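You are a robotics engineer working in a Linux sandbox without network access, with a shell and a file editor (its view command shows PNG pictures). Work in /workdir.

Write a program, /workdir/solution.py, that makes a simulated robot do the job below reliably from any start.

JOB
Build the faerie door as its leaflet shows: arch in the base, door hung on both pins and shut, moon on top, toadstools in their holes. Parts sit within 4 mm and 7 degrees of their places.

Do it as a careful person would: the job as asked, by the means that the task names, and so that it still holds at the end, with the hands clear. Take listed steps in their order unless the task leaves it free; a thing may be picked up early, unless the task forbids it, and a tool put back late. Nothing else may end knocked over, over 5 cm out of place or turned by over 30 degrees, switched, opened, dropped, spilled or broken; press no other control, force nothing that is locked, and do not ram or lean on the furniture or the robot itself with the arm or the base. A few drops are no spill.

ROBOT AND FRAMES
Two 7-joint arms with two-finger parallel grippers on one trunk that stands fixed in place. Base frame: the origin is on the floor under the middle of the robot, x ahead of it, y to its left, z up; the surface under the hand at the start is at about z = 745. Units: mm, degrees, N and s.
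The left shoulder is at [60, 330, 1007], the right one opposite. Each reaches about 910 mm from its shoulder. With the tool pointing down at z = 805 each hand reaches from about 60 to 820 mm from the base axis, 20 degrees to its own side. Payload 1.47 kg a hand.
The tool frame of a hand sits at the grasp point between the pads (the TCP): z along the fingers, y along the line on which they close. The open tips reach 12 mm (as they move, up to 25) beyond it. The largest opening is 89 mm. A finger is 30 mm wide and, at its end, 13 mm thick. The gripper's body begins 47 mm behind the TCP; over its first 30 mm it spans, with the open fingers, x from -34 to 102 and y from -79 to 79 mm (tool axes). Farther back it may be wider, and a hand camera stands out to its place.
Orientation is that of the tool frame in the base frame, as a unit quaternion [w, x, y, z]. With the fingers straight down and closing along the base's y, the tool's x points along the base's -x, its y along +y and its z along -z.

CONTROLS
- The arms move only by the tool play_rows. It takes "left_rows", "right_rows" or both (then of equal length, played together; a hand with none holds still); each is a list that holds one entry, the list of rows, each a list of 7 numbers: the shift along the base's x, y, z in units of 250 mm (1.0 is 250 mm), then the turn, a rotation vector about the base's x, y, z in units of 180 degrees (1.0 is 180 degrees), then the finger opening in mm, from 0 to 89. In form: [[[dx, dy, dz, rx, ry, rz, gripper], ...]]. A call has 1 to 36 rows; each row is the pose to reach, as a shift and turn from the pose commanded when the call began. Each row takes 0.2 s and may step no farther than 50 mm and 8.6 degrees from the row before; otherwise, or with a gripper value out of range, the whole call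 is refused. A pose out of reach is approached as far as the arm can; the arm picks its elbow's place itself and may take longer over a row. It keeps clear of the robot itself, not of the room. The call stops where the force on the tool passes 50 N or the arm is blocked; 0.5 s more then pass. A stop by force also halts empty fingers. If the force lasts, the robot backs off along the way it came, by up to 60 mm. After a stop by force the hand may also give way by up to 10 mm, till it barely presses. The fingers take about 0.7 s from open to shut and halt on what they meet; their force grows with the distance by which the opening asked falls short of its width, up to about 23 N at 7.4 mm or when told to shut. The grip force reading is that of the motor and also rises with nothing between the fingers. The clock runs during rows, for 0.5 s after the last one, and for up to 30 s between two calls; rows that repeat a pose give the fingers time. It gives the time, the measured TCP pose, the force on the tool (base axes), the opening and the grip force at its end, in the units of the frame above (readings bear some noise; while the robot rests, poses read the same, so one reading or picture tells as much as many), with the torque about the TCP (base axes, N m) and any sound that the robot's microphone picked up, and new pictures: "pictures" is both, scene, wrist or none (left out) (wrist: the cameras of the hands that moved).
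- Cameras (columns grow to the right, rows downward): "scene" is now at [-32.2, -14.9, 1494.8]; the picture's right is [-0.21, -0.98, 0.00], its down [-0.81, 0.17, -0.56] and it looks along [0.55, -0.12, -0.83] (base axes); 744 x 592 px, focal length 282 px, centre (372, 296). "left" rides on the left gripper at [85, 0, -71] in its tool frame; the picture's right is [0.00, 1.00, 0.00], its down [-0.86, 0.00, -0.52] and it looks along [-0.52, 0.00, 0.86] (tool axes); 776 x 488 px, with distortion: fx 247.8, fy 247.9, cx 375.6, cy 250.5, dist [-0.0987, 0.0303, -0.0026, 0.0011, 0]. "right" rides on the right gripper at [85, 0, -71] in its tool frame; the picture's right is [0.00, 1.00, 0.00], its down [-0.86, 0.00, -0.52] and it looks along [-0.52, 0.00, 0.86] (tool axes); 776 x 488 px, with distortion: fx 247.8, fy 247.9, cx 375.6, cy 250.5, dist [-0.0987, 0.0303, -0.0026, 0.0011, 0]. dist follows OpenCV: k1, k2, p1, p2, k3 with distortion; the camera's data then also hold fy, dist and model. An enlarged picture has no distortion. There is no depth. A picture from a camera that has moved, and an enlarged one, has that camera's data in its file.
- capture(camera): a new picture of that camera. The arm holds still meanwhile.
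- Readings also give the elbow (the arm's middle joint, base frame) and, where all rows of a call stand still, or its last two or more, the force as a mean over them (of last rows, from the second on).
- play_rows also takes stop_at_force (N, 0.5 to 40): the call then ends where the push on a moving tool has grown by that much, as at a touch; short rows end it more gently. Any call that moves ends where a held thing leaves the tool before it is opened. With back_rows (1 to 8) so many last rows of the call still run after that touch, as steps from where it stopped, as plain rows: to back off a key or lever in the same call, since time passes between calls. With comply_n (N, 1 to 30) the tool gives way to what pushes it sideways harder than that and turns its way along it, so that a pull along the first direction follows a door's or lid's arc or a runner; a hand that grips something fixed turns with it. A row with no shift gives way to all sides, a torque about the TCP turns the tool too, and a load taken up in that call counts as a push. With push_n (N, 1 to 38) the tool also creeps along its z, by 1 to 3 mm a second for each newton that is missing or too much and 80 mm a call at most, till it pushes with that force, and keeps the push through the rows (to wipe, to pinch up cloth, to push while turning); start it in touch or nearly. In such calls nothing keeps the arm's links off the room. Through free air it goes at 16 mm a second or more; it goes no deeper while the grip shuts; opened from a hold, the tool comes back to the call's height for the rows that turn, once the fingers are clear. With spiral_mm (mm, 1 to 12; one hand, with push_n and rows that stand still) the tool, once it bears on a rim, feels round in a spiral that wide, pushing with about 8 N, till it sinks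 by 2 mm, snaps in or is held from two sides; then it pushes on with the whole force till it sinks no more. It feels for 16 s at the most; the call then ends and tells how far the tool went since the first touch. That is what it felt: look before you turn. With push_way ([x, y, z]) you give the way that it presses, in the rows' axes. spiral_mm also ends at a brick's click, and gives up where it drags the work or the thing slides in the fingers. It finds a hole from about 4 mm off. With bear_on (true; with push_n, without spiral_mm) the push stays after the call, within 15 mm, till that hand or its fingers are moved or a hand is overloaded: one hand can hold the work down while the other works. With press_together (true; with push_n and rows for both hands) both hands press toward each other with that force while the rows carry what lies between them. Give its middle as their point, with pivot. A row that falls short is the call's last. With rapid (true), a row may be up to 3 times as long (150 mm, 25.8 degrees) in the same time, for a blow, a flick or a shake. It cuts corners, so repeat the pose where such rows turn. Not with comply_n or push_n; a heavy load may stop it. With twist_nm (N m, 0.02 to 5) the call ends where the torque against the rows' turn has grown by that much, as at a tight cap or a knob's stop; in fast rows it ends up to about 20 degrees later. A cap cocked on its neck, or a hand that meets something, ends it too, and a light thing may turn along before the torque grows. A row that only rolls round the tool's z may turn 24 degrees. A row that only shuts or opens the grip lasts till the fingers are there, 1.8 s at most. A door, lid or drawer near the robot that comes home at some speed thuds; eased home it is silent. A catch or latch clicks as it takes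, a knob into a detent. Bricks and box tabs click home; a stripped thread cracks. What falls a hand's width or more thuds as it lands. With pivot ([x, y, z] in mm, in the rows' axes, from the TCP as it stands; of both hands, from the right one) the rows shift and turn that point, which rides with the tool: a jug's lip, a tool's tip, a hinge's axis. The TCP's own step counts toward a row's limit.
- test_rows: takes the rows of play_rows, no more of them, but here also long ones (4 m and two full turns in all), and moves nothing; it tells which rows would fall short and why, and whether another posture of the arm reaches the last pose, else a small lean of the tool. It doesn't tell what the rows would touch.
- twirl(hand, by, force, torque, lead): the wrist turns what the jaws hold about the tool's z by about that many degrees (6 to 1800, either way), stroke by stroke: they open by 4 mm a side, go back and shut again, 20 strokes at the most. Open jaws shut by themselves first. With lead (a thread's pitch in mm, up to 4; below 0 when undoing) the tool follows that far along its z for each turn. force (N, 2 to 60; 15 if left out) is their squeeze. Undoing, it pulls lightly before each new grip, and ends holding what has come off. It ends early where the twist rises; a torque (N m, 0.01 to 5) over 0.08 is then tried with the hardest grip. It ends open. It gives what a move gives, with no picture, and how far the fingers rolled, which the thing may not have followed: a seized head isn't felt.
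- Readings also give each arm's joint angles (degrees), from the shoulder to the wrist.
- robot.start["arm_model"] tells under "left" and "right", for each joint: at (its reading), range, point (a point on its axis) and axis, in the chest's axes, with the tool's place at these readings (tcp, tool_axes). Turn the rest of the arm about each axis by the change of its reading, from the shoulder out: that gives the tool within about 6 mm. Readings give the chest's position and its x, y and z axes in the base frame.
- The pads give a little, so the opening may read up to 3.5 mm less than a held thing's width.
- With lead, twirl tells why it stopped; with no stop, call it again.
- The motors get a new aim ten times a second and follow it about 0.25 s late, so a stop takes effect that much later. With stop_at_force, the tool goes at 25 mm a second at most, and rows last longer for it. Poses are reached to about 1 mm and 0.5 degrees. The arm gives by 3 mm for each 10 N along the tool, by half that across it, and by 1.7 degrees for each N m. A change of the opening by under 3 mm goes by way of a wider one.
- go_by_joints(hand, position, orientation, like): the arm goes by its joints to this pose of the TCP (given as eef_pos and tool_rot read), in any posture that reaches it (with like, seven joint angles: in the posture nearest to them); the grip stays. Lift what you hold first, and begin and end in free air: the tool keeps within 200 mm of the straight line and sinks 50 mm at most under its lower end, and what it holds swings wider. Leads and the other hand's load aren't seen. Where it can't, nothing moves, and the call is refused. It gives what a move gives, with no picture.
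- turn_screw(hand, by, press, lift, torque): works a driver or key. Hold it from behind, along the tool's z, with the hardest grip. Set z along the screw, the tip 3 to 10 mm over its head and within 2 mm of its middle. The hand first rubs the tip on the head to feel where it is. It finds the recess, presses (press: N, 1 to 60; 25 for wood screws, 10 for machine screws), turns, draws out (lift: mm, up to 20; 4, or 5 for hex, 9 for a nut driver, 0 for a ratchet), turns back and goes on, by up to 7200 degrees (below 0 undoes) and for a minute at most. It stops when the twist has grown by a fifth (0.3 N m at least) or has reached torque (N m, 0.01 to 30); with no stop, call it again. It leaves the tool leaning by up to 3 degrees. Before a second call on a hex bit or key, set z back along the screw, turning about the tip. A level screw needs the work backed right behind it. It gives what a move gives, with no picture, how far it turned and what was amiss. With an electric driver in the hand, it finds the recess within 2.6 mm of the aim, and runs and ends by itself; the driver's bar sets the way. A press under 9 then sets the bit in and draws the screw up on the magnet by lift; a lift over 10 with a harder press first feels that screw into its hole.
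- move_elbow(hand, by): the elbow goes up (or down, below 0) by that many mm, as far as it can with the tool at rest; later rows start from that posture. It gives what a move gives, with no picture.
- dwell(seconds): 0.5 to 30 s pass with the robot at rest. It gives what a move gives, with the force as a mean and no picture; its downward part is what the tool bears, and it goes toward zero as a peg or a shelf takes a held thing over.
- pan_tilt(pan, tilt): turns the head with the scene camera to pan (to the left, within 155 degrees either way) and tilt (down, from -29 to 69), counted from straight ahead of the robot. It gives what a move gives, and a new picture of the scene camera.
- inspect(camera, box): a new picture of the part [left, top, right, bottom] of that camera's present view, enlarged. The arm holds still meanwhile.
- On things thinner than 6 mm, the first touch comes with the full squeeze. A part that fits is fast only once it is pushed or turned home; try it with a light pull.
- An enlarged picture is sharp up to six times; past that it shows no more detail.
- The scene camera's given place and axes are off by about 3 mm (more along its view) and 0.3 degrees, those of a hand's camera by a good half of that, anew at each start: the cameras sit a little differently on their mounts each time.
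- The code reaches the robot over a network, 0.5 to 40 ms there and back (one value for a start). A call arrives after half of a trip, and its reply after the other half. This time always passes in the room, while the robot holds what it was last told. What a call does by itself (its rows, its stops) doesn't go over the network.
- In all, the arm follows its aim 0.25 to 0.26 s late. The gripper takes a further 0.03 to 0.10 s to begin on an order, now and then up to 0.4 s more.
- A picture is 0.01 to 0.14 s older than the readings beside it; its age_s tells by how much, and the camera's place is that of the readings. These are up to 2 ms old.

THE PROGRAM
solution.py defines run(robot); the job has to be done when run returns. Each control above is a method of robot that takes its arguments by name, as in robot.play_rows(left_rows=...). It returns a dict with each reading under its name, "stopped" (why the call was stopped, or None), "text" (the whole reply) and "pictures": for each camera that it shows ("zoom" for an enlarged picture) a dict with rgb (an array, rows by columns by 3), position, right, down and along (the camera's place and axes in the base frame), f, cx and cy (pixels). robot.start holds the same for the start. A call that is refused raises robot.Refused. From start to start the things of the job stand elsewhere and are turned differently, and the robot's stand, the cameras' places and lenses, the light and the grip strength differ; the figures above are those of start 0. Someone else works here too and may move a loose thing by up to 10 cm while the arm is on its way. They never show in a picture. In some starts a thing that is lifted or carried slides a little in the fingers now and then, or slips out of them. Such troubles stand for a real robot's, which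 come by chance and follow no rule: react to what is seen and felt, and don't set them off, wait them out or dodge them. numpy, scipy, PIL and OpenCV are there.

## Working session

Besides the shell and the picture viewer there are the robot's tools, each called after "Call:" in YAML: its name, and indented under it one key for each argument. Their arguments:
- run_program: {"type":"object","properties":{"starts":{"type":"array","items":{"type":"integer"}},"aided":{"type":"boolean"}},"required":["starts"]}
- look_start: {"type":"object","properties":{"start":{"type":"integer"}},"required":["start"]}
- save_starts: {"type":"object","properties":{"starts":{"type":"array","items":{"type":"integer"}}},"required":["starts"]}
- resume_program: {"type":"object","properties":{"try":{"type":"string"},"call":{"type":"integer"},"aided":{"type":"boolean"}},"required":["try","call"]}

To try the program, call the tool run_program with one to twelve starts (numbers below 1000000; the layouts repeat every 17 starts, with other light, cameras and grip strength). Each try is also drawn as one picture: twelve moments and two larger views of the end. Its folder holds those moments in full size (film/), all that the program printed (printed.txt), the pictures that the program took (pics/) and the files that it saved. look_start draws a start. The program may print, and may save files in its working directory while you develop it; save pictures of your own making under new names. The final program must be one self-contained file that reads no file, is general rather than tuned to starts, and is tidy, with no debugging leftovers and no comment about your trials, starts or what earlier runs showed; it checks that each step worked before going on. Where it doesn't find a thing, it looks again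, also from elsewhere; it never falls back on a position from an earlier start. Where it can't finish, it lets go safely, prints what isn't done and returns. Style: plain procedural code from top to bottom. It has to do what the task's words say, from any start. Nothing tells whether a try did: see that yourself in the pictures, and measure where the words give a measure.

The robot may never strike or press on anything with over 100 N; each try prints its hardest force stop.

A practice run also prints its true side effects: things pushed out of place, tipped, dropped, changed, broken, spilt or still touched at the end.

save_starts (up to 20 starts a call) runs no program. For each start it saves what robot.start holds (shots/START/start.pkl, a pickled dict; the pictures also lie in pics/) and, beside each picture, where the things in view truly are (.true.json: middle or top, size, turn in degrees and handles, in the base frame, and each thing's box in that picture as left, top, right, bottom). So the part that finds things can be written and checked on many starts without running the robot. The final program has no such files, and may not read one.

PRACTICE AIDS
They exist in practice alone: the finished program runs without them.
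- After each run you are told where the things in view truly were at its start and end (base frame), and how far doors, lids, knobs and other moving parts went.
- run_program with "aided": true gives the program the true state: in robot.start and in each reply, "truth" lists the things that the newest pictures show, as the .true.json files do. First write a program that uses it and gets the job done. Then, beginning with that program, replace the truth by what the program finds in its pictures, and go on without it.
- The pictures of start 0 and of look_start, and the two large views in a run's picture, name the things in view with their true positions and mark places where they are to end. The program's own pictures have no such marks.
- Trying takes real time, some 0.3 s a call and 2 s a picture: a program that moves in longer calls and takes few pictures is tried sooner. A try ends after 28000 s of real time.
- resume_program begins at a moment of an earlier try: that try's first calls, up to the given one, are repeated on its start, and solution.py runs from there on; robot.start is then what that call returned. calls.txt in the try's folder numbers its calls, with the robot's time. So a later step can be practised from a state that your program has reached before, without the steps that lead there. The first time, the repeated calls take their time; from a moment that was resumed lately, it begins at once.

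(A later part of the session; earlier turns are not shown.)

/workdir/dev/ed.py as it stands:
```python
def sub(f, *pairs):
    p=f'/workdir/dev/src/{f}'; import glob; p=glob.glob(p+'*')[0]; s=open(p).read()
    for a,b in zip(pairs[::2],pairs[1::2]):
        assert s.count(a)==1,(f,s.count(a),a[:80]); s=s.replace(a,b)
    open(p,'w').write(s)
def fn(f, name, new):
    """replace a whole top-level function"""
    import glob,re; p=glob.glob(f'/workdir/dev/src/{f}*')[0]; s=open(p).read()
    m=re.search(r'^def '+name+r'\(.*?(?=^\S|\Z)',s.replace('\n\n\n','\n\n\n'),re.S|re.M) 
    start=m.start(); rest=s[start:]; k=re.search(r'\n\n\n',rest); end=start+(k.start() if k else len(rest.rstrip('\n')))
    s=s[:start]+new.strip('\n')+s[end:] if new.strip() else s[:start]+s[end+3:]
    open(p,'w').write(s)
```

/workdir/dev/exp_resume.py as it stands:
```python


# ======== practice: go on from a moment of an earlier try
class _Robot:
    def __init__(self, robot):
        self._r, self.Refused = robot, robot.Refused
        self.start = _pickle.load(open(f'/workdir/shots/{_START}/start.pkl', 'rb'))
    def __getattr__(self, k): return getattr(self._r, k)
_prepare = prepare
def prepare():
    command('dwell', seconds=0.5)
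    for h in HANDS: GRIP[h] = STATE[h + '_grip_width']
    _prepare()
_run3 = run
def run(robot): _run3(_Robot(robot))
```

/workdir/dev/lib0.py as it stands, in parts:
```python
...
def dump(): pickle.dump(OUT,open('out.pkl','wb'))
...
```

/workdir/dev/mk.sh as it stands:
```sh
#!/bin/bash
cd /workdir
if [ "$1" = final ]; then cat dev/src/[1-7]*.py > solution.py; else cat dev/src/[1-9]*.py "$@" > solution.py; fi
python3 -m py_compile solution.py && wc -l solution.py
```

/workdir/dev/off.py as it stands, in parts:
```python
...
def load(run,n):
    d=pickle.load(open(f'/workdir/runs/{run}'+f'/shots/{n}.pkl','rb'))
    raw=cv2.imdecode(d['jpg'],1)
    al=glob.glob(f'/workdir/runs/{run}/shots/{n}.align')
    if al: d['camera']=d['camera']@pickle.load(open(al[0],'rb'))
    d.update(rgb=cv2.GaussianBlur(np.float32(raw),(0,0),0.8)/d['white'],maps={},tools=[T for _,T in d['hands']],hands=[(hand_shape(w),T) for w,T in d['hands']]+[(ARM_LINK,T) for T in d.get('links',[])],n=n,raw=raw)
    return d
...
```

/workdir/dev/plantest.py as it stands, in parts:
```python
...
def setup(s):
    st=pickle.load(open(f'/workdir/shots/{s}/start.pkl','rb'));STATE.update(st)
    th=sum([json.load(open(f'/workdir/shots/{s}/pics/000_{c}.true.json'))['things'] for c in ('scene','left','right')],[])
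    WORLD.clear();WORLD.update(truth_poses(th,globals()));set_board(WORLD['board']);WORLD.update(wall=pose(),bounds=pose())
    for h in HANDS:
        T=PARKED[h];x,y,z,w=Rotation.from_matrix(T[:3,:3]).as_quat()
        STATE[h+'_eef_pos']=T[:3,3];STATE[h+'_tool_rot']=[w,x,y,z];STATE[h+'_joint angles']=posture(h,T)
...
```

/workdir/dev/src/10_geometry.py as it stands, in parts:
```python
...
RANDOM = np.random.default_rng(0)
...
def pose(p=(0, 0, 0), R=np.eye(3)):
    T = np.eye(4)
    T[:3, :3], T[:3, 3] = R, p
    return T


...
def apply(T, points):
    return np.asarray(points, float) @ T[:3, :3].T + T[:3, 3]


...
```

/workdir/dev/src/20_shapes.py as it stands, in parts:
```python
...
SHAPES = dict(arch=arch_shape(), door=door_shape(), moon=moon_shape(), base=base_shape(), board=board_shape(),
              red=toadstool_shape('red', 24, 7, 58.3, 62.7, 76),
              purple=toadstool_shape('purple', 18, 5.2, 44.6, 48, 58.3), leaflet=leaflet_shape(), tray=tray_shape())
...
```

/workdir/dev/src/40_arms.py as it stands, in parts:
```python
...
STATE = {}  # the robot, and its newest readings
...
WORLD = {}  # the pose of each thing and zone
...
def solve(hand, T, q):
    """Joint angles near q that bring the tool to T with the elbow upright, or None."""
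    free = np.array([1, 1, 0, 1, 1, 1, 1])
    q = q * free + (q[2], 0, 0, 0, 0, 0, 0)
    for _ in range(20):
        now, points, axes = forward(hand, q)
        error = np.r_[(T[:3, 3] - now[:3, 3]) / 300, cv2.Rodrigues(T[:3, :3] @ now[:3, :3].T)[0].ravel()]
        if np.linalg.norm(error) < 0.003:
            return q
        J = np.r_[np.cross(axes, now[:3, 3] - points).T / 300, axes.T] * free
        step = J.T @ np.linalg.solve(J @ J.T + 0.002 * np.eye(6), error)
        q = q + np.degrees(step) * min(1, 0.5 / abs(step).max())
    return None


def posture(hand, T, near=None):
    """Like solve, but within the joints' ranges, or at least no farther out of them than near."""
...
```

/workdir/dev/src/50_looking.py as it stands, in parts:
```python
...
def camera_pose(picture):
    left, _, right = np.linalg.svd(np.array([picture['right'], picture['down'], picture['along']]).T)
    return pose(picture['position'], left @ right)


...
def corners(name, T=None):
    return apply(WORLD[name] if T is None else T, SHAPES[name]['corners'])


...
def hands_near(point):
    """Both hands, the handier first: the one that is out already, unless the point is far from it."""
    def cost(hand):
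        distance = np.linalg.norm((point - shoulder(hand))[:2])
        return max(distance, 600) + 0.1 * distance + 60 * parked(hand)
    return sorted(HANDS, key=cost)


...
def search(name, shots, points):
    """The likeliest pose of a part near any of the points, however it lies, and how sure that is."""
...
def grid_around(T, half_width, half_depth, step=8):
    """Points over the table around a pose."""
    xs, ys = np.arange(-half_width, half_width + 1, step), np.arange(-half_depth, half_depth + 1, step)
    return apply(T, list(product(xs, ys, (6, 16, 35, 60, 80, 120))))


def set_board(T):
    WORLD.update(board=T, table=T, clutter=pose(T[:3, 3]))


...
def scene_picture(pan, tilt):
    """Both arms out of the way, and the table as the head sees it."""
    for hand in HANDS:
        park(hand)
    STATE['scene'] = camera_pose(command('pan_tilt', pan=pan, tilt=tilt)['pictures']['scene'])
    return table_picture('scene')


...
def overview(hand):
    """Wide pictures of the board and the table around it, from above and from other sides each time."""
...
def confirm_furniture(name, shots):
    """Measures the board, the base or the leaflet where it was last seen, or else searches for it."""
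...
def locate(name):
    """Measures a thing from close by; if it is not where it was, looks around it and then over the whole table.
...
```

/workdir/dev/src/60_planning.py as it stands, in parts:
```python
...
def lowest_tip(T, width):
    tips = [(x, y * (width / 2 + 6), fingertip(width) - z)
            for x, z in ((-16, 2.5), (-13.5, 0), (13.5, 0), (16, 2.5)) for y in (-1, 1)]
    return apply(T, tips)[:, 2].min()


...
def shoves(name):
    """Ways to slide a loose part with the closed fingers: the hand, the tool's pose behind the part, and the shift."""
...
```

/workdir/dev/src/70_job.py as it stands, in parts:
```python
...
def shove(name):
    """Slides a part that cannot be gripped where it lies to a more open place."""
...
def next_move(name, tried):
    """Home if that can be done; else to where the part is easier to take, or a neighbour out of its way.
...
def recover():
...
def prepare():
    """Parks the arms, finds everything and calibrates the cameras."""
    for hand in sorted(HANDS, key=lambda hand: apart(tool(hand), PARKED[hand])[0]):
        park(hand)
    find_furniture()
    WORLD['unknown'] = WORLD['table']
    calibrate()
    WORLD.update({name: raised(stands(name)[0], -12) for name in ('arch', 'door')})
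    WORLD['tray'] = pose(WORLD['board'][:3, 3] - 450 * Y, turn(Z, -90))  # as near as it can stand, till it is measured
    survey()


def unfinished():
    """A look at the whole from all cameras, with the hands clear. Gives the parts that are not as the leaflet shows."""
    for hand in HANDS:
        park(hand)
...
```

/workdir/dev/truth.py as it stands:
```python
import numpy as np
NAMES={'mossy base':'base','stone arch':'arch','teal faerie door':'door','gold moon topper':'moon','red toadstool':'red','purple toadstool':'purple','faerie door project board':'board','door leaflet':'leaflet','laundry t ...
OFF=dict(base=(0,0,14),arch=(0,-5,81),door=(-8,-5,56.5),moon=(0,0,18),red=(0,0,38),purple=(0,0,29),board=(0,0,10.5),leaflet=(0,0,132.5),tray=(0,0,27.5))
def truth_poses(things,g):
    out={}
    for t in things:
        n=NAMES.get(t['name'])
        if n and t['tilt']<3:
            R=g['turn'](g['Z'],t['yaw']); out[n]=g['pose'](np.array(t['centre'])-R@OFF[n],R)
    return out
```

```bash
cd /workdir; cat > /tmp/e.py <<'EOF'
exec(open('/workdir/dev/ed.py').read())
sub('40', "    q = q * free + (q[2], 0, 0, 0, 0, 0, 0)\n", "    q = np.r_[q[0] + q[2], q[1] * np.cos(np.radians(q[2])), 0, q[3:]]\n")
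sub('50', '''    WORLD['unknown'] = WORLD['table']
    shots = overview(hands_near(WORLD['board'][:3, 3])[0])
    del WORLD['unknown']
    for name in ('base', 'board'):
        confirm_furniture(name, shots)
    set_board(WORLD['board'])
    scene = scene_picture(RANDOM.uniform(-8, 8), 52)
''', '''    WORLD['unknown'] = WORLD['table']
    try:
        shots = overview(hands_near(WORLD['board'][:3, 3])[0])
    finally:
        del WORLD['unknown']
    scene = scene_picture(RANDOM.uniform(-8, 8), 52)
    for name in ('base', 'board'):
        confirm_furniture(name, shots or [scene])
    set_board(WORLD['board'])
''')
EOF
python3 /tmp/e.py; cat > /tmp/pre.py <<'EOF'
_START = 226
EOF
dev/mk.sh /tmp/pre.py dev/exp_resume.py; cat dev/src/30_vision.py
```

```text
2255 solution.py
# ---------------------------------------------------------------- pictures

# Hue, saturation and brightness of each paint, with the table top taken as white.
COLOURS = dict(stone=((12, 68), (0.07, 0.33), (0.15, 0.85)), teal=((155, 205), (0.27, 2), (0.12, 2)),
               gold=((30, 54), (0.64, 2), (0.15, 3)), red=((-14, 14), (0.5, 2), (0.15, 3)),
               purple=((252, 305), (0.24, 2), (0.12, 2)), moss=((64, 100), (0.27, 0.62), (0.12, 0.9)),
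               wood=((20, 46), (0.27, 0.64), (0.4, 3)), iron=((-180, 540), (-1, 2), (-1, 0.27)),
               cream=((22, 62), (0.1, 0.33), (0.55, 3)), paper=((-180, 540), (-1, 0.2), (0.95, 3)),
               ink=((-180, 540), (-1, 2), (-1, 0.6)), table=((-180, 540), (-1, 0.14), (0.55, 1.5)),
               plain=((0, 0), (2, 2), (0, 0)))


def likeness(rgb, paint):
    """From 0 to 1: how much each colour looks like a paint."""
    h, s, v = np.moveaxis(cv2.cvtColor(rgb, cv2.COLOR_RGB2HSV), -1, 0)
    hues, sats, values = COLOURS[PAINTS[paint]]
    h = (h - np.mean(hues) + 180) % 360 - 180 + np.mean(hues)
    like = 1.0
    for channel, (low, high), soft in ((h, hues, 8), (s, sats, 0.07), (v, values, 0.14)):
        like = like * np.clip(np.minimum(channel - low, high - channel) / soft + 0.5, 0, 1)
    return like.astype(np.float32)


def paint_map(shot, paint):
    if paint not in shot['maps']:
        shot['maps'][paint] = likeness(shot['rgb'], paint)
    return shot['maps'][paint]


def project(shot, points):
    """Pixels and depths of points in the base frame."""
    local = apply(inverse(shot['camera']), points)
    depth = np.maximum(local[..., 2], 1.0)
    return local[..., :2] / depth[..., None] * shot['f'] + shot['centre'], depth


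def framed(shot, pixels, margin=0):
    return ((pixels >= margin) & (pixels <= np.array(shot['rgb'].shape[1::-1]) - 1 - margin)).all(axis=-1)


def lookup(image, pixels, outside=0.0):
    u, v = np.moveaxis(np.rint(np.clip(pixels, -1, 9999)).astype(int), -1, 0)
    inside = (u >= 0) & (v >= 0) & (u < image.shape[1]) & (v < image.shape[0])
    return np.where(inside, image[v * inside, u * inside], outside)


def outline_mask(shot, shape, T, grow=0):
    mask = np.zeros(shot['rgb'].shape[:2], np.uint8)
    for piece in shape['solids']:
        pixels, depth = project(shot, apply(T, piece['hull'].points))
        if depth.min() > 10:
            cv2.fillConvexPoly(mask, cv2.convexHull(np.rint(pixels).astype(np.int32)), 1)
    return cv2.dilate(mask, np.ones((2 * grow + 1,) * 2, np.uint8)) > 0


def hidden(points, eye, things):
    """Which points lie behind one of the (shape, pose) things, seen from the eye."""
    blocked = np.zeros(len(points), bool)
    starts, ends = points + 2.0 * unit(eye - points), eye + 30.0 * unit(points - eye)
    for shape, T in things:
        middle = apply(T, shape['middle'])
        near = np.linalg.norm(np.cross(unit(points - eye), middle - eye), axis=1) < shape['radius']
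        normals, offsets = shape['planes'][:, :3], shape['planes'][:, 3]
        here = apply(inverse(T), starts[near]) @ normals.T + offsets
        slope = apply(inverse(T), ends[near]) @ normals.T + offsets - here
        crossing = -here / np.where(abs(slope) < 1e-9, 1e-9, slope)
        enter = np.maximum.reduceat(np.where(slope < 0, crossing, 0), shape['starts'], axis=1).clip(0)
        leave = np.minimum.reduceat(np.where(slope >= 0, crossing, 1), shape['starts'], axis=1).clip(None, 1)
        blocked[near] |= (enter < leave).any(axis=1)
    return blocked


# ---------------------------------------------------------------- fitting a shape to pictures

def match_edges(shape, T, shot, reach, others):
    """For each edge sample in view, the likeliest places of that edge in the picture, within reach mm."""
    edges, eye = shape['edges'], shot['camera'][:3, 3]
    towards = unit(apply(inverse(T), eye) - edges[:, :3])
    n1, n2 = edges[:, 6:9], edges[:, 9:12]
    f1, f2, bend = (n1 * towards).sum(axis=1), (n2 * towards).sum(axis=1), (n1 * n2).sum(axis=1)
    border = (f1 * f2 < 0) | ((bend > 0.9999) & (f1 > 0.2))
    crease = (bend < 0.6) & (np.minimum(f1, f2) > 0.15) & (reach < 3)
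    points = apply(T, edges[:, :3])
    end_on = abs((edges[:, 3:6] * towards).sum(axis=1)) >= 0.97
    use = (border | crease) & ~end_on & framed(shot, project(shot, points)[0], 4)
    use[use] = ~hidden(points[use], eye, [(shape, T), *others, *shot['hands']])
    edges, points, border = edges[use], points[use], border[use]
    if not len(edges):
        return None
    pixels, depth = project(shot, points)
    along = unit(project(shot, points + 0.1 * edges[:, 3:6] @ T[:3, :3].T)[0] - pixels)
    across = along[:, ::-1] * (1, -1)
    outward = project(shot, points + 0.1 * edges[:, 12:15] @ T[:3, :3].T)[0] - pixels
    across *= np.where((across * outward).sum(axis=1) < 0, -1, 1)[:, None]
    pitch = np.maximum(reach * shot['f'] / depth / 14, 0.6)
    offsets = pitch[:, None] * np.arange(-18, 19)
    profile = 0
    for aside in (-1.5, 0, 1.5):
        grid = ((pixels + aside * along)[:, None] + offsets[..., None] * across[:, None]).astype(np.float32)
        profile = profile + cv2.remap(shot['rgb'], grid, None, cv2.INTER_LINEAR, borderMode=cv2.BORDER_REPLICATE) / 3
    like = np.zeros(offsets.shape, np.float32)
    for paint in np.unique(edges[:, 15]).astype(int):
        like[edges[:, 15] == paint] = likeness(profile[edges[:, 15] == paint], paint)
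    rise = np.linalg.norm(profile[:, 5:-3] - profile[:, 3:-5], axis=2)
    contrast = rise / (profile[:, 4:-4].mean(axis=2) + 0.15)
    ends_here = like[:, :-8] * (1 - like[:, 8:])
    worth = contrast ** 2 / (contrast ** 2 + 0.12 ** 2) * np.where(border[:, None], 0.25 + 0.75 * ends_here, 0.3)
    before, peak, after = rise[:, :-2], rise[:, 1:-1], rise[:, 2:]
    strength = np.sqrt(peak / (peak.max(axis=1, keepdims=True) + 1e-6))
    worth = worth[:, 1:-1] * ((peak >= before) & (peak > after)) * strength
    place = offsets[:, 5:-5] + pitch[:, None] * (after - before) / (2 * np.maximum(2 * peak - before - after, 1e-6))
    best = np.argsort(-worth, axis=1)[:, :3]
    return dict(shot=shot, local=edges[:, :3], across=across, border=border, worth=np.take_along_axis(worth, best, 1),
                place=np.take_along_axis(place, best, 1) + (pixels * across).sum(axis=1)[:, None])


def misfits(match, T, spread):
    """Each sample's distance to its best match in mm, that match's weight, and the way to move it there."""
    shot, across = match['shot'], match['across']
    points = apply(T, match['local'])
    pixels, depth = project(shot, points)
    miss = (match['place'] - (pixels * across).sum(axis=1)[:, None]) * (depth / shot['f'])[:, None]
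    spread = np.maximum(spread, 0.6 * depth / shot['f'])[:, None]
    weight = match['worth'] / (1 + (miss / spread) ** 2) ** 2
    pick = np.arange(len(miss)), weight.argmax(axis=1)
    ways = np.c_[across, -((pixels - shot['centre']) * across).sum(axis=1) / shot['f']] @ shot['camera'][:3, :3].T
    return miss[pick], weight[pick], points, ways


def fit(shape, T, shots, reaches=(6, 3, 1.5), doubt=(20, 20, 20, 20, 20, 20), axes=np.eye(3), others=(), mount=0):
    """Moves a shape from T till its edges lie on those in the pictures.

    doubt says how far T may be off along and about the given axes. With mount over 0, the camera's
    place on its mount is fitted too. Gives the pose, the share of edges that were met, and the mount's correction.
    """
    frame = np.kron(np.eye(2), axes)
    prior = np.diag(np.r_[np.zeros(6), 1 / (mount * np.array([2, 2, 3, 0.2, 0.2, 0.2]) + 1e-4) ** 2])
    prior[:6, :6] = frame @ np.diag(1 / np.array(doubt, float) ** 2) @ frame.T
    if 'round' in shape:
        prior[3:6, 3:6] += 100 * np.outer(T[:3, 2], T[:3, 2])
    moved, matches, correction = np.zeros(12), [], np.eye(4)
    cameras, shots = [shot['camera'] for shot in shots], [dict(shot) for shot in shots]
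    for reach in reaches:
        matches = [m for m in (match_edges(shape, T, shot, reach, others) for shot in shots) if m]
        for spread in reach * np.array([0.8, 0.55, 0.4, 0.3, 0.25]):
            middle = apply(T, shape['middle'])
            normal, pull = prior.copy(), -prior @ moved
            for match in matches:
                miss, weight, points, ways = misfits(match, T, spread)
                eye, axes_of_camera = match['shot']['camera'][:3, 3], match['shot']['camera'][:3, :3]
                J = np.c_[ways, np.radians(np.cross(points - middle, ways)), -ways @ axes_of_camera,
                          -np.radians(np.cross(points - eye, ways)) @ axes_of_camera]
                normal += J.T * weight @ J / 0.7 ** 2
                pull += J.T * weight @ miss / 0.7 ** 2
            step = np.linalg.solve(normal, pull)
            moved += step
            T = pose(middle + step[:3], turn(step[3:6])) @ shifted(T, -middle)
            correction = pose(moved[6:9], turn(moved[9:]))
            for shot, camera in zip(shots, cameras):
                shot['camera'] = camera @ correction
    met = [misfits(match, T, 0.6)[1][match['border']] for match in matches]
    met = np.concatenate(met + [np.zeros(5)])
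    return T, float(np.minimum(met * 2, 1).mean()), correction


def colour_share(shape, T, shots, others, paint):
    """The share of the visible skin with this paint that shows it in the pictures; a half if none is visible."""
    skin = shape['skin'][shape['skin'][:, 6] == paint][:400]
    points, met, seen = apply(T, skin[:, :3]), 1, 2
    for shot in shots:
        eye, pixels = shot['camera'][:3, 3], project(shot, points)[0]
        facing = (skin[:, 3:6] @ T[:3, :3].T * unit(eye - points)).sum(axis=1).clip(0) * framed(shot, pixels)
        facing[facing > 0] *= ~hidden(points[facing > 0], eye, [(shape, T), *others, *shot['hands']])
        met, seen = met + facing @ lookup(paint_map(shot, paint), pixels), seen + facing.sum()
    return float(met / seen)


# ---------------------------------------------------------------- searching pictures for a shape

def evidence(shape, shot, others):
    """For each paint of a shape: 1 where the picture shows it, -1 where it shows that the shape is not there."""
    maps = np.array([paint_map(shot, paint) for paint in np.unique(painted(shape)[:, 6]).astype(int)])
    if 'backdrop' in shape:  # the board and the table round it: any other colour may be a thing that stands on them
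        return maps - maps[::-1]
    against = 1 - maps.max(axis=0)
    for other, T in [*others, *shot['hands']]:
        against[outline_mask(shot, other, T, 2)] = 0
    return maps - against


def painted(shape):
    return shape['skin'][shape['skin'][:, 6] != PAINTS.index('plain')]


def shrunk(image, shot, mm):
    """A picture averaged over cells some mm wide and framed with zeros, and the cells' width in pixels."""
    cell = max(1, round(mm * shot['f'] / shot['range']))
    rows, columns = np.array(image.shape) // cell
    small = cv2.resize(image[:rows * cell, :columns * cell], (columns, rows), interpolation=cv2.INTER_AREA)
    return np.pad(cv2.blur(small, (3, 3)), 1), cell


def coverage(skin, layers, Rs, ps, shots, maps):
    """How well skin points would cover their paints in the pictures, for many poses at once."""
    total, points = 0, np.float32(np.c_[skin[:, :3], np.ones(len(skin))].T)
    for shot, (images, cell) in zip(shots, maps):
        (u0, v0), f, (_, rows, columns) = (shot['centre'] + 0.5) / cell + 1, shot['f'] / cell, images.shape
        lens = np.array([[f, 0, u0], [0, f, v0], [0, 0, 1]]) @ shot['camera'][:3, :3].T
        away = ps - shot['camera'][:3, 3]
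        matrices = np.float32(lens @ np.concatenate([Rs, away[..., None]], axis=2)).transpose(1, 0, 2)
        u, v, depth = (matrices.reshape(-1, 4) @ points).reshape(3, len(ps), -1)
        near = 1 / np.maximum(depth, 20)
        cells = (v * near).clip(0, rows - 1).astype('i4') * columns + (u * near).clip(0, columns - 1).astype('i4')
        facing = np.float32(np.einsum('pi,pij->pj', -unit(away), Rs)) @ np.float32(skin[:, 3:6].T)
        weight = facing.clip(0) * np.minimum(np.float32(shot['range']) * near, 1.3) ** 2
        total = total + (images.take(cells + layers * rows * columns) * weight).sum(axis=1)
    return 4 * total / len(skin) / len(shots)


def climb(shape, Rs, ps, shots, others, shifts=np.eye(3), turns=np.eye(3)):
    """Improves many guesses by random steps along and about the given axes; gives the best that differ."""
    middle = (ps + Rs @ shape['middle']).mean(axis=0)
    shots = [dict(shot, range=np.linalg.norm(shot['camera'][:3, 3] - middle)) for shot in shots]
    sharp, skin = [evidence(shape, shot, others) for shot in shots], painted(shape)
    layers = np.unique(skin[:, 6], return_inverse=True)[1]
    for scale, keep, count in ((0.25, 160, 70), (0.12, 60, 120), (0.06, 30, 200), (0.025, 30, 400)):
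        mm = scale * shape['radius']
        maps = [[shrunk(image, shot, mm / 5) for image in images] for shot, images in zip(shots, sharp)]
        maps = [(np.array([image for image, _ in pairs]), pairs[0][1]) for pairs in maps]
        scores = coverage(skin[:count], layers[:count], Rs, ps, shots, maps)
        for size in (1.3, 1, 0.5) * 4:
            spin = Rotation.from_rotvec(RANDOM.normal(0, 1.2 * size * scale, (len(ps), len(turns))) @ turns).as_matrix()
            shift = RANDOM.normal(0, 0.7 * size * mm, (len(ps), len(shifts))) @ shifts
            new_Rs, new_ps = spin @ Rs, ps + (Rs - spin @ Rs) @ shape['middle'] + shift
            new = coverage(skin[:count], layers[:count], new_Rs, new_ps, shots, maps)
            better = new > scores
            Rs, ps = np.where(better[:, None, None], new_Rs, Rs), np.where(better[:, None], new_ps, ps)
            scores = np.maximum(new, scores)
        order = np.argsort(-scores)[:keep]
        Rs, ps, scores = Rs[order], ps[order], scores[order]
    best = []
    for R, p, score in zip(Rs, ps, scores):
        if all(np.linalg.norm(p - T[:3, 3]) > 0.3 * shape['radius'] or angle(R[:, 2], T[:3, 2]) > 25 for T, _ in best):
            best.append((pose(p, R), float(score)))
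    return best[:3]


def colour_spots(shape, shots, points, others, most):
    """The points where the pictures agree best on a patch of the shape's colour."""
    score, seen = np.zeros(len(points)), np.full(len(points), 0.5)
    for shot in shots:
        like, pixels = paint_map(shot, shape['paint']), project(shot, points)[0]
        scale = shot['f'] / np.linalg.norm(shot['camera'][:3, 3] - points.mean(axis=0))
        spot, around = (cv2.blur(like, (2 * round(mm * scale) + 1,) * 2) for mm in (6, 1.5 * shape['radius']))
        open_view = ~np.any([outline_mask(shot, *thing) for thing in [*others, *shot['hands']]], axis=0)
        score += lookup(spot - around, pixels)
        seen += lookup(np.maximum(open_view, like), pixels)
    score, spots = score / seen, []
    while len(spots) < most and score.max() > 0.15:
        spots.append(points[score.argmax()])
        score[np.linalg.norm(points - spots[-1], axis=1) < 1.3 * shape['radius']] = 0
    return spots
```

Call:
resume_program:
  try: "058_start226"
  call: 203
  aided: true

```text
start 226: the program ran to its end; ended at 1226 s after 222 calls; force stops 0; side effects: door arch on the floor; door leaf on the floor; picture: runs/061_start226/film.png
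truly, at the start (base frame, mm): mossy base middle [509.0, -199.0, 768.0], turned -44.0 degrees; stone arch middle [489.0, 83.0, 835.0], turned -90.0 degrees; teal faerie door middle [380.0, 91.0, 810.0], turned -90.0 degrees; gold moon topper middle [338.0, -303.0, 752.0], turned -138.0 degrees; red toadstool middle [261.0, 58.0, 783.0], turned -77.0 degrees; purple toadstool middle [442.0, -33.0, 783.0], turned -170.0 degrees; door leaflet middle [693.0, 227.0, 878.0], turned -88.0 degrees; faerie door project board middle [424.0, -47.0, 755.0], turned -90.0 degrees; purple t-shirt middle [431.0, -538.0, 783.0]
truly, at the end (base frame, mm): mossy base middle [446.0, -329.0, 764.0], turned 4.0 degrees; stone arch middle [-134.0, -635.0, 56.0], turned -9.0 degrees; teal faerie door middle [-157.0, -505.0, 8.0], turned -16.0 degrees; gold moon topper middle [376.0, -419.0, 752.0], turned -109.0 degrees; red toadstool middle [261.0, 58.0, 783.0], turned -77.0 degrees; purple toadstool middle [443.0, -35.0, 783.0], turned -171.0 degrees; folded green t-shirt middle [407.0, 405.0, 776.0], turned -89.0 degrees; folded green t-shirt middle [417.0, 410.0, 755.0], turned -91.0 degrees
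the left camera does not see the base
the left camera does not see the base
the left camera does not see the base
Not done: arch, door, moon, red, purple
calls 222 pics 70 clock 1225.5 real 795
```

```bash
cd /workdir; grep -v 'sure 0\.[01]' runs/061_start226/log.txt | cut -c1-230 | head -50
```

```text
  2  300s  play r 6 <515.5,-465.5,1089.3 yaw-29.9 z(-0.218,0.128,-0.97)> e [-0.2 -0.6 -0.9] 0.0 F [ 0.5 -0.1 -0.1] w 88.7 q [  8  15 -32  79  10 103   7]   
  5  304s  search_flat board -> [<424.9,-49.8,745.0 yaw-90.4 z(0.000,-0.000,1.00)>,0.50] (0.2s)
  5  304s  search_flat base -> [<444.6,-327.9,754.0 yaw2.3 z(-0.000,-0.000,1.00)>,0.40] (0.2s)
  5  304s  search_flat leaflet -> [<690.3,226.9,745.0 yaw-87.6 z(-0.000,0.000,1.00)>,0.42] (0.1s)
  5  304s  calibration_views right 
  7  307s   play r 15 <438.8,-355.9,1002.2 yaw-90.0 z(0.000,0.000,-1.00)> e [ 0.1 -0.7  1.2] 0.3 F [0.  0.1 0.4] w 88.7 q [ 13 -20 -15 130  -6  69  91]   
  9  311s   play r 31 <513.3,-287.2,987.5 yaw30.0 z(-0.224,-0.129,-0.97)> e [-0.1  0.6 -1. ] 0.4 F [-0.7  0.4 -0.6] w 88.7 q [ 21   8 -14 102  -4  84 -22]   
 11  316s   play r 30 <398.8,-254.9,987.5 yaw120.0 z(0.129,-0.224,-0.97)> e [-0.1 -0.   0.8] 0.4 F [-1.1 -1.  -0.1] w 88.7 q [ 34 -27 -11 140 -22  67 -87]   
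 14  321s   play r 40 <512.2,-371.3,987.5 yaw-30.0 z(-0.224,0.129,-0.97)> e [-0.3  0.6  0.1] 0.2 F [-0.6 -0.1 -0.8] w 88.7 q [ 11   8 -20 103   8  84  18]   
 15  322s   measure base [#2] <446.9,-330.1,749.9 yaw4.6 z(0.000,-0.000,1.00)> sure 0.39 moved [0. 0.] ERR[ 0.9 -1.1 -0.1] tilt0.0/4 yaw0.6
 15  322s   measure base [#3] <446.9,-330.1,749.9 yaw4.6 z(0.000,-0.000,1.00)> sure 0.33 moved [0. 0.] ERR[ 0.9 -1.1 -0.1] tilt0.0/4 yaw0.6
 15  322s   measure base [#4] <446.9,-330.1,749.9 yaw4.6 z(0.000,-0.000,1.00)> sure 0.27 moved [0. 0.] ERR[ 0.9 -1.1 -0.1] tilt0.0/4 yaw0.6
 15  322s   measure base [#5] <446.9,-330.1,749.9 yaw4.6 z(0.000,-0.000,1.00)> sure 0.27 moved [0. 0.] ERR[ 0.9 -1.1 -0.1] tilt0.0/4 yaw0.6
 15  322s  calibration_views -> [[#2,#3,#4,#5],<446.9,-330.1,749.9 yaw4.6 z(0.000,-0.000,1.00)>]
 15  322s  calibration_views left 
 16  325s   play r 8 <518.7,-374.5,1096.6 yaw-29.9 z(-0.226,0.128,-0.97)> e [ 0.4  0.4 -0.5] 0.0 F [ 0.2  0.7 -0.5] w 88.7 q [  9  10 -20  82   8 103  19]   
 19  330s   play l 22 <442.3,-245.3,983.6 yaw90.0 z(-0.000,-0.259,-0.97)> e [-0.2  0.8  0.5] 0.5 F [-0.7  0.7 -0.3] w 88.8 q [ 46  36  13  70   1  63 144]   
 20  331s   route <442.1,-244.5,984.1 yaw89.8 z(0.007,-0.262,-0.97)> <283.8,-239.1,992.1 yaw150.0 z(0.433,-0.250,-0.87)> None 0.1s
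 21  334s   play l 21 <533.7,-172.3,992.1 yaw60.0 z(-0.250,-0.433,-0.87)> e [0.7 0.4 0.8] 0.2 F [-0.7 -0.2  0.1] w 88.8 q [25 45 23 56 14 76 98]   
 25  349s   play l 86 <283.8,-239.1,992.1 yaw150.0 z(0.433,-0.250,-0.87)> e [-0.5  0.7  0.5] 0.1 F [-0.7  0.4  1. ] w 88.8 q [  30   18   50  104  -47   51 -107]   
 28  361s   play l 65 <442.3,-147.8,992.1 yaw90.0 z(-0.000,-0.500,-0.87)> e [-0.7 -1.1  0. ] 0.4 F [-0.7  0.5 -0.2] w 88.8 q [ 16  14  33 106  19  41 124]   
 29  362s   measure base [#6] <448.7,-330.4,750.4 yaw4.2 z(0.000,-0.000,1.00)> sure 0.33 moved [0. 0.] ERR[ 2.7 -1.4  0.4] tilt0.0/4 yaw0.2
 29  362s   measure base [#7] <448.7,-330.4,750.4 yaw4.2 z(0.000,-0.000,1.00)> sure 0.28 moved [0. 0.] ERR[ 2.7 -1.4  0.4] tilt0.0/4 yaw0.2
 29  362s   measure base [#8] <448.7,-330.4,750.4 yaw4.2 z(0.000,-0.000,1.00)> sure 0.21 moved [0. 0.] ERR[ 2.7 -1.4  0.4] tilt0.0/4 yaw0.2
 29  362s   measure base [#9] <448.7,-330.4,750.4 yaw4.2 z(0.000,-0.000,1.00)> sure 0.29 moved [0. 0.] ERR[ 2.7 -1.4  0.4] tilt0.0/4 yaw0.2
 30  365s   play l 8 <441.7,-134.0,1098.1 yaw89.8 z(-0.002,-0.496,-0.87)> e [ 2.   0.9 -0.2] 0.0 F [ 0.6 -0.1  0.2] w 88.8 q [ 14   9  32  95  19  57 127]   
 33  367s   search_flat board -> [<428.8,-49.8,745.0 yaw-90.3 z(-0.000,0.000,1.00)>,0.37] (0.1s)
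 33  367s   search_flat base -> [<444.5,-327.8,754.0 yaw2.0 z(0.000,-0.000,1.00)>,0.43] (0.1s)
 33  367s   search_flat leaflet -> [<690.1,227.0,745.0 yaw-87.6 z(-0.000,0.000,1.00)>,0.37] (0.1s)
 35  373s   play l 20 <439.9,-207.4,1036.1 yaw90.0 z(-0.000,-0.259,-0.97)> e [-0.2  2.3 -1. ] 0.2 F [-0.1  0.9 -0.2] w 88.8 q [ 42  27  13  74   3  67 142]   
 39  385s   play l 83 <281.4,-236.6,996.2 yaw150.0 z(0.433,-0.250,-0.87)> e [ 0.7 -0.6  0.3] 0.4 F [ 0.7 -0.3 -0.1] w 88.8 q [  46   14   31  105  -39   47 -112]   
 43  397s   play l 81 <531.3,-169.8,996.2 yaw60.0 z(-0.250,-0.433,-0.87)> e [-0.6 -0.1  0.8] 0.2 F [ 0.  -0.3  0.1] w 88.8 q [33 42  8 57 25 77 94]   
 45  403s   play l 25 <439.9,-145.3,996.2 yaw90.0 z(-0.000,-0.500,-0.87)> e [ 1.3 -0.5 -1.5] 0.4 F [ 0.3  0.5 -0.9] w 88.8 q [ 41  12   6 106  29  43 117]   
 46  403s   measure base [#11] <447.8,-330.1,751.2 yaw4.2 z(0.000,-0.000,1.00)> sure 0.40 moved [0. 0.] ERR[ 1.8 -1.1  1.2] tilt0.0/4 yaw0.2
 46  403s   measure base [#12] <447.8,-330.1,751.2 yaw4.2 z(0.000,-0.000,1.00)> sure 0.21 moved [0. 0.] ERR[ 1.8 -1.1  1.2] tilt0.0/4 yaw0.2
 46  404s   measure base [#13] <447.8,-330.1,751.2 yaw4.2 z(0.000,-0.000,1.00)> sure 0.29 moved [0. 0.] ERR[ 1.8 -1.1  1.2] tilt0.0/4 yaw0.2
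 46  404s   measure base [#14] <447.8,-330.1,751.2 yaw4.2 z(0.000,-0.000,1.00)> sure 0.27 moved [0. 0.] ERR[ 1.8 -1.1  1.2] tilt0.0/4 yaw0.2
 47  405s   play l 7 <441.2,-130.7,1080.6 yaw89.8 z(-0.001,-0.505,-0.86)> e [-1.2  0.7  0.5] 0.5 F [-0.1 -0.4 -0.1] w 88.8 q [ 40   6   4  99  25  55 123]   
 50  408s   search_flat board -> [<424.0,-49.7,745.0 yaw-90.5 z(0.000,-0.000,1.00)>,0.53] (0.1s)
 50  408s   search_flat base -> [<444.6,-327.9,754.0 yaw2.2 z(0.000,-0.000,1.00)>,0.41] (0.1s)
 50  408s   search_flat leaflet -> [<690.1,227.0,745.0 yaw-87.6 z(-0.000,0.000,1.00)>,0.38] (0.1s)
 52  412s   play l 20 <439.9,-207.4,1036.1 yaw90.0 z(-0.000,-0.259,-0.97)> e [-0.1  0.4 -0.2] 0.2 F [-0.2 -0.2 -1. ] w 88.8 q [ 42  28  14  73   3  68 143]   
 56  425s   play l 83 <281.5,-236.6,996.2 yaw150.0 z(0.433,-0.250,-0.87)> e [-0.2 -1.4 -0.4] 0.4 F [-0.3  0.1  0. ] w 88.8 q [  46   14   32  106  -40   47 -111]   
 60  440s   play l 81 <531.4,-169.9,996.2 yaw60.0 z(-0.250,-0.433,-0.87)> e [-0.9 -0.4  1.5] 0.2 F [ 0.   0.  -0.4] w 88.8 q [33 42  8 58 24 77 94]   
 62  444s   play l 25 <439.9,-145.3,996.2 yaw90.0 z(-0.000,-0.500,-0.87)> e [ 1.   0.2 -1.1] 0.4 F [ 0.4  1.5 -0.9] w 88.8 q [ 40  11   6 107  29  43 118]   
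 63  445s   measure base [#16] <447.9,-330.3,751.8 yaw4.1 z(0.000,-0.000,1.00)> sure 0.38 moved [0. 0.] ERR[ 1.9 -1.3  1.8] tilt0.0/4 yaw0.1
 63  445s   measure base [#17] <447.9,-330.3,751.8 yaw4.1 z(0.000,-0.000,1.00)> sure 0.21 moved [0. 0.] ERR[ 1.9 -1.3  1.8] tilt0.0/4 yaw0.1
 63  445s   measure base [#18] <447.9,-330.3,751.8 yaw4.1 z(0.000,-0.000,1.00)> sure 0.30 moved [0. 0.] ERR[ 1.9 -1.3  1.8] tilt0.0/4 yaw0.1
 63  445s   measure base [#19] <447.9,-330.3,751.8 yaw4.1 z(0.000,-0.000,1.00)> sure 0.25 moved [0. 0.] ERR[ 1.9 -1.3  1.8] tilt0.0/4 yaw0.1
 64  447s   play l 7 <440.8,-129.9,1081.0 yaw90.2 z(0.004,-0.505,-0.86)> e [ 0.8  0.8 -0.3] 0.0 F [-0.4 -0.3 -0.1] w 88.8 q [ 39   6   5  99  26  55 122]   
```

View /workdir/runs/061_start226/film.png

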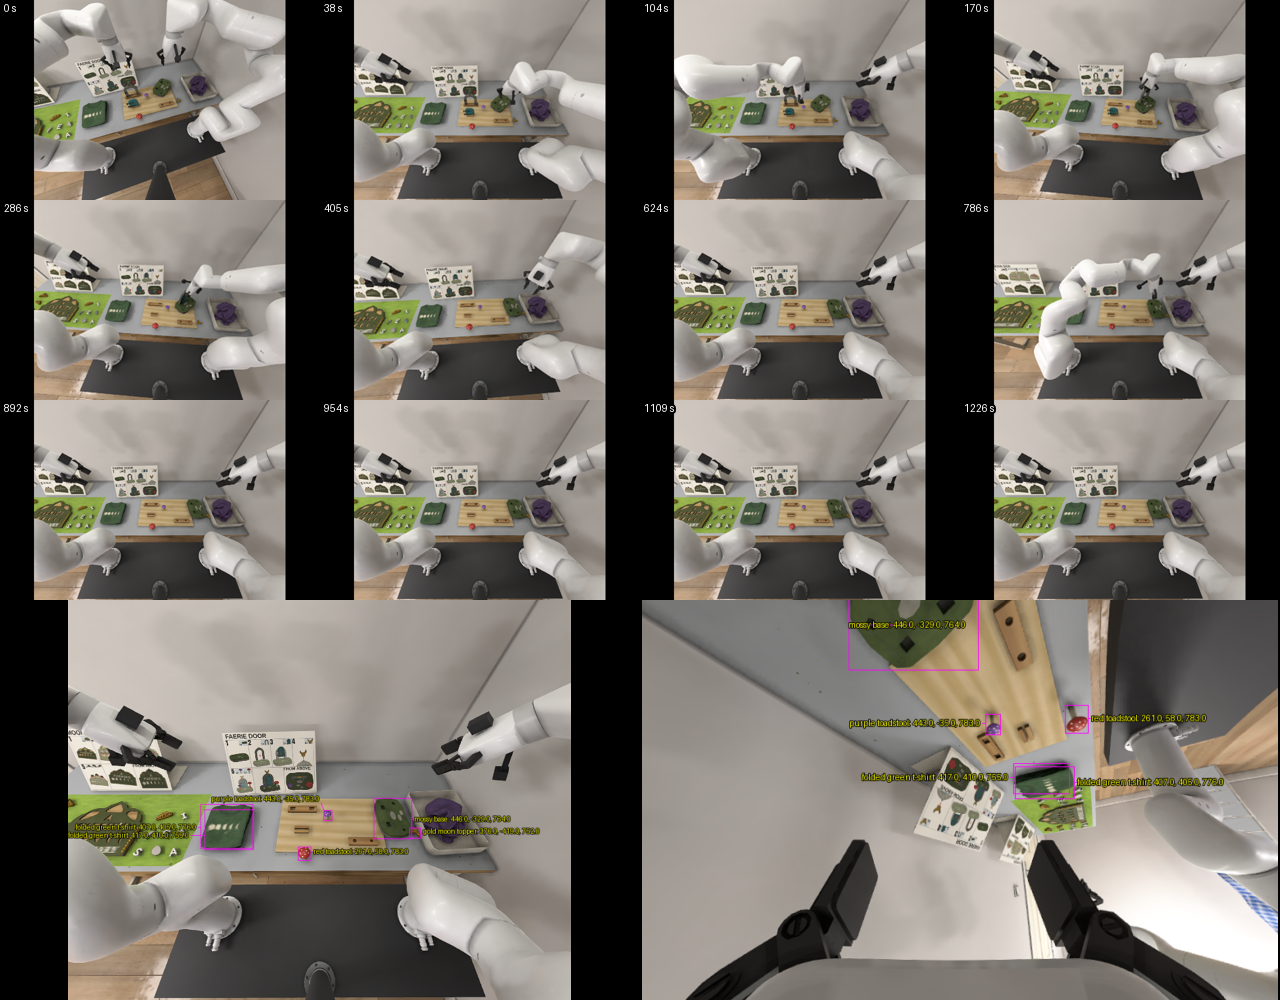

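```bash
cd /workdir; cat > /tmp/t3.py <<'EOF'
import sys,re; sys.argv=['x']
exec(open('/workdir/dev/plantest.py').read().split("if __name__")[0])
setup(226)
from PIL import Image
ref=pickle.load(open('/workdir/runs/059_start226/shots/62.pkl','rb'))
WORLD.clear();WORLD.update(ref['world']);print(ref['cam'],list(WORLD))
STATE.update(left_grip_width=89,right_grip_width=89)
def shot(n):
    j=json.load(open(f'/workdir/runs/058_start226/pics/{n:03d}_zoom.json'));rgb=np.array(Image.open(f'/workdir/runs/058_start226/pics/{n:03d}_zoom.png').convert('RGB'))
    return dict(rgb=np.float32(cv2.GaussianBlur(np.float32(rgb),(0,0),0.8)/ref['white']),f=j['f'],maps={},camera=camera_pose(j),centre=np.array([j['cx'],j['cy']])-0.5,hands=[])
out={}
for ns in ((232,234),(254,256),(275,277),(295,297),(318,320),(338,340),(361,364),(374,376)):
    shots=[shot(n) for n in ns]
    T,s=search('moon',shots,grid_around(pose((320,-330,745)),100,100,5))
    if T is not None: print(ns,T[:3,3],T[:3,2].round(2).tolist(),'yaw',round(np.degrees(np.arctan2(T[1,0],T[0,0]))),round(s,2),'low',corners('moon',T)[:,2].min().round(1));out[ns]=T
pickle.dump((dict(WORLD),out),open('/tmp/w226.pkl','wb'))
EOF
python3 /tmp/t3.py
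```

```text
right ['table', 'wall', 'bounds', 'board', 'clutter', 'base', 'leaflet', 'tray', 'red', 'purple', 'arch', 'door', 'moon']
(232, 234) [ 288.5 -358.4  751.3] [-0.95, -0.31, -0.0] yaw -72 0.46 low 744.2
(254, 256) [ 299.  -359.3  752.6] [-1.0, -0.03, -0.08] yaw -89 0.39 low 743.6
(275, 277) [ 305.  -359.9  754.2] [-0.99, 0.01, -0.1] yaw -91 0.4 low 743.2
(295, 297) [ 308.7 -359.2  751.1] [-1.0, 0.01, -0.05] yaw -91 0.51 low 743.5
(318, 320) [ 309.2 -358.7  753.9] [-1.0, -0.02, -0.03] yaw -89 0.47 low 746.4
(338, 340) [ 318.9 -356.8  753.2] [-1.0, -0.0, -0.07] yaw -90 0.44 low 743.8
(361, 364) [ 330.2 -355.9  753. ] [-1.0, 0.06, -0.06] yaw -94 0.38 low 743.7
(374, 376) [ 329.8 -355.3  752.3] [-0.99, 0.08, -0.07] yaw -95 0.42 low 743.6
```

```bash
cd /workdir; cat > /tmp/t4.py <<'EOF'
import sys,re; sys.argv=['x']
exec(open('/workdir/dev/plantest.py').read().split("if __name__")[0])
setup(226)
W,out=pickle.load(open('/tmp/w226.pkl','rb'));WORLD.clear();WORLD.update(W)
STATE.update(left_grip_width=89,right_grip_width=89)
print('tray',WORLD['tray'][:3,3],'board',WORLD['board'][:3,3])
find_tray=lambda:None;locate=lambda n:True
for ns,T in out.items():
    WORLD['moon']=T;t=time.time();m=next_move('moon',[])
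    print(ns,T[:3,3],m and (m[0],m[1],m[2]['kind'],m[3]['host']),round(time.time()-t,1))
    if not m:
        for hand,behind,shift in islice(shoves('moon'),2):
            print('    ',hand,behind[:3,3],behind[:3,2].round(2).tolist(),behind[:3,1].round(2).tolist(),'shift',shift,'tip',round(lowest_tip(behind,0),1),'q',posture(hand,behind).round())
EOF
python3 /tmp/t4.py
```

```text
tray [ 427.6 -529.1  744. ] board [424.4 -46.3 744. ]
(232, 234) [ 288.5 -358.4  751.3] None 3.4
     left [ 237.8 -364.9  774.2] [-0.0, -0.34, -0.94] [-0.97, -0.24, 0.09] shift [77.3 20.7  0. ] tip 746.7 q [75. 50.  0. 82. 11. 29. -9.]
     left [ 237.7 -364.9  772.4] [-0.0, -0.34, -0.94] [0.26, -0.91, 0.33] shift [77.3 20.7  0. ] tip 746.7 q [75. 50.  0. 82. 11. 29. 81.]
(254, 256) [ 299.  -359.3  752.6] None 2.8
     left [ 248.  -361.   773.6] [-0.0, -0.34, -0.94] [-0.97, -0.24, 0.09] shift [77.3 20.7  0. ] tip 746.1 q [ 74.  50.   0.  82.  11.  29. -10.]
     left [ 249.1 -385.3  773.3] [-0.0, -0.34, -0.94] [-0.71, -0.66, 0.24] shift [21.2 21.2  0. ] tip 746.1 q [74. 55.  0. 73. 10. 33. 22.]
(275, 277) [ 305.  -359.9  754.2] ('moon', 'left', (2, -90, 180), 'board') 1.8
(295, 297) [ 308.7 -359.2  751.1] None 2.8
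     left [ 257.8 -360.3  773.4] [-0.0, -0.34, -0.94] [-0.97, -0.24, 0.09] shift [77.3 20.7  0. ] tip 745.9 q [ 73.  51.   0.  81.  12.  29. -11.]
     left [ 259.1 -384.3  773.1] [-0.0, -0.34, -0.94] [-0.71, -0.66, 0.24] shift [21.2 21.2  0. ] tip 745.9 q [73. 55.  0. 72. 10. 33. 21.]
(318, 320) [ 309.2 -358.7  753.9] None 3.1
     left [ 258.8 -360.   776.3] [-0.0, -0.34, -0.94] [-0.97, -0.24, 0.09] shift [77.3 20.7  0. ] tip 748.8 q [ 73.  50.   0.  81.  12.  30. -11.]
     left [ 259.5 -384.3  776.1] [-0.0, -0.34, -0.94] [-0.71, -0.66, 0.24] shift [21.2 21.2  0. ] tip 748.8 q [73. 55.  0. 72. 10. 34. 21.]
(338, 340) [ 318.9 -356.8  753.2] None 7.1
     left [ 260.6 -360.1  773.8] [-0.0, -0.34, -0.94] [-0.97, -0.24, 0.09] shift [67.6 18.1  0. ] tip 746.3 q [ 73.  51.   0.  81.  12.  30. -11.]
     right [ 269.8 -380.7  772.9] [-0.34, 0.0, -0.94] [-0.81, -0.5, 0.3] shift [34.6 20.   0. ] tip 746.3 q [-11.  -9.   0. 163.  -5.  46.  53.]
(361, 364) [ 330.2 -355.9  753. ] ('moon', 'right', (2, -110, 0), 'board') 4.1
(374, 376) [ 329.8 -355.3  752.3] None 11.6
     right [ 276.8 -366.3  771.7] [-0.34, 0.0, -0.94] [-0.91, -0.26, 0.33] shift [58.  15.5  0. ] tip 746.1 q [ -8.  -8.   0. 162.  -4.  46.  70.]
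     right [ 276.8 -366.3  771.7] [-0.34, 0.0, -0.94] [0.91, 0.26, -0.33] shift [58.  15.5  0. ] tip 746.1 q [  -8.   -8.    0.  162.   -4.   46. -110.]
```

```bash
cd /workdir; cat > dev/exp_shove.py <<'EOF'


# ======== practice: push the moon to beside the tray's corner, then have the program push it out again
def fit_part(name):
    global slides
    real = slides
    locate('moon'); find_tray()
    for _ in range(2):
        slides = lambda name, foot: [(np.r_[np.array((272, -355)) - foot[:2], 0], 50)]
        if np.linalg.norm(apply(WORLD['moon'], SHAPES['moon']['middle'])[:2] - (272, -355)) > 20:
            try: shove('moon')
            except Setback: recover()
            locate('moon')
    slides = real
    both = shoves
    globals()['shoves'] = lambda n: (s for s in both(n) if s[0] == 'left')
    for i in range(2):
        shove('moon'); locate('moon')
    raise RuntimeError('over')
EOF
dev/mk.sh dev/exp_shove.py
```

```text
2258 solution.py
```

Call:
run_program:
  starts: [226,5]
  aided: true

```text
start 226: the program ran to its end; ended at 305 s after 107 calls; force stops 0; side effects: none; picture: runs/062_start226/film.png
truly, at the start (base frame, mm): mossy base middle [509.0, -199.0, 768.0], turned -44.0 degrees; stone arch middle [489.0, 83.0, 835.0], turned -90.0 degrees; teal faerie door middle [380.0, 91.0, 810.0], turned -90.0 degrees; gold moon topper middle [338.0, -303.0, 752.0], turned -138.0 degrees; red toadstool middle [261.0, 58.0, 783.0], turned -77.0 degrees; purple toadstool middle [442.0, -33.0, 783.0], turned -170.0 degrees; door leaflet middle [693.0, 227.0, 878.0], turned -88.0 degrees; faerie door project board middle [424.0, -47.0, 755.0], turned -90.0 degrees; purple t-shirt middle [431.0, -538.0, 783.0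]
truly, at the end (base frame, mm): mossy base middle [509.0, -199.0, 768.0], turned -44.0 degrees; stone arch middle [489.0, 83.0, 835.0], turned -90.0 degrees; teal faerie door middle [380.0, 91.0, 810.0], turned -90.0 degrees; gold moon topper middle [413.0, -339.0, 752.0], turned -91.0 degrees; red toadstool middle [261.0, 58.0, 783.0], turned -77.0 degrees; purple toadstool middle [442.0, -33.0, 783.0], turned -170.0 degrees; purple t-shirt middle [431.0, -538.0, 783.0]; laundry tray middle [427.0, -530.0, 772.0], turned -90.0 degrees; faerie door project board middle [424.0, -47.0, 755.0], turned -90.0 degrees; folded green t-shirt middle [407.0, 405.0, 776.0], turned -89.0 degrees; folded green t-shirt middle [417.0, 410.0, 755.0], turned -91.0 degrees
Traceback (most recent call last):
  File "solution.py", line 2233, in run
    try: _run(robot)
         ~~~~^^^^^^^
  File "solution.py", line 2125, in run
    while left and fit_part(left[0]):
                   ~~~~~~~~^^^^^^^^^
  File "solution.py", line 2258, in fit_part
    raise RuntimeError('over')
RuntimeError: over

calls 107 pics 25 clock 304.9 real 224

start 5: the program ran to its end; ended at 349 s after 117 calls; force stops 0; side effects: none; picture: runs/062_start5/film.png
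truly, at the start (base frame, mm): mossy base middle [509.0, -199.0, 768.0], turned -44.0 degrees; stone arch middle [489.0, 83.0, 835.0], turned -90.0 degrees; teal faerie door middle [380.0, 91.0, 810.0], turned -90.0 degrees; gold moon topper middle [338.0, -303.0, 752.0], turned -138.0 degrees; red toadstool middle [261.0, 58.0, 783.0], turned -77.0 degrees; purple toadstool middle [442.0, -33.0, 783.0], turned -170.0 degrees; purple t-shirt middle [431.0, -538.0, 783.0]; laundry tray middle [427.0, -530.0, 772.0], turned -90.0 degrees; faerie door project board middle [424.0, -47.0, 755.0], turned -90.0 degrees; door leaflet middle [693.0, 227.0, 878.0], turned -88.0 degrees; folded green t-shirt middle [407.0, 405.0, 776.0], turned -89.0 degrees
truly, at the end (base frame, mm): mossy base middle [509.0, -199.0, 768.0], turned -44.0 degrees; stone arch middle [489.0, 83.0, 835.0], turned -90.0 degrees; teal faerie door middle [380.0, 91.0, 810.0], turned -90.0 degrees; gold moon topper middle [422.0, -338.0, 752.0], turned -95.0 degrees; red toadstool middle [261.0, 58.0, 783.0], turned -77.0 degrees; purple toadstool middle [442.0, -33.0, 783.0], turned -170.0 degrees; purple t-shirt middle [431.0, -538.0, 783.0]; laundry tray middle [427.0, -530.0, 772.0], turned -90.0 degrees; faerie door project board middle [424.0, -47.0, 755.0], turned -90.0 degrees; folded green t-shirt middle [407.0, 405.0, 776.0], turned -89.0 degrees; folded green t-shirt middle [417.0, 410.0, 755.0], turned -91.0 degrees
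Traceback (most recent call last):
  File "solution.py", line 2233, in run
    try: _run(robot)
         ~~~~^^^^^^^
  File "solution.py", line 2125, in run
    while left and fit_part(left[0]):
                   ~~~~~~~~^^^^^^^^^
  File "solution.py", line 2258, in fit_part
    raise RuntimeError('over')
RuntimeError: over

calls 117 pics 27 clock 349.2 real 254
```

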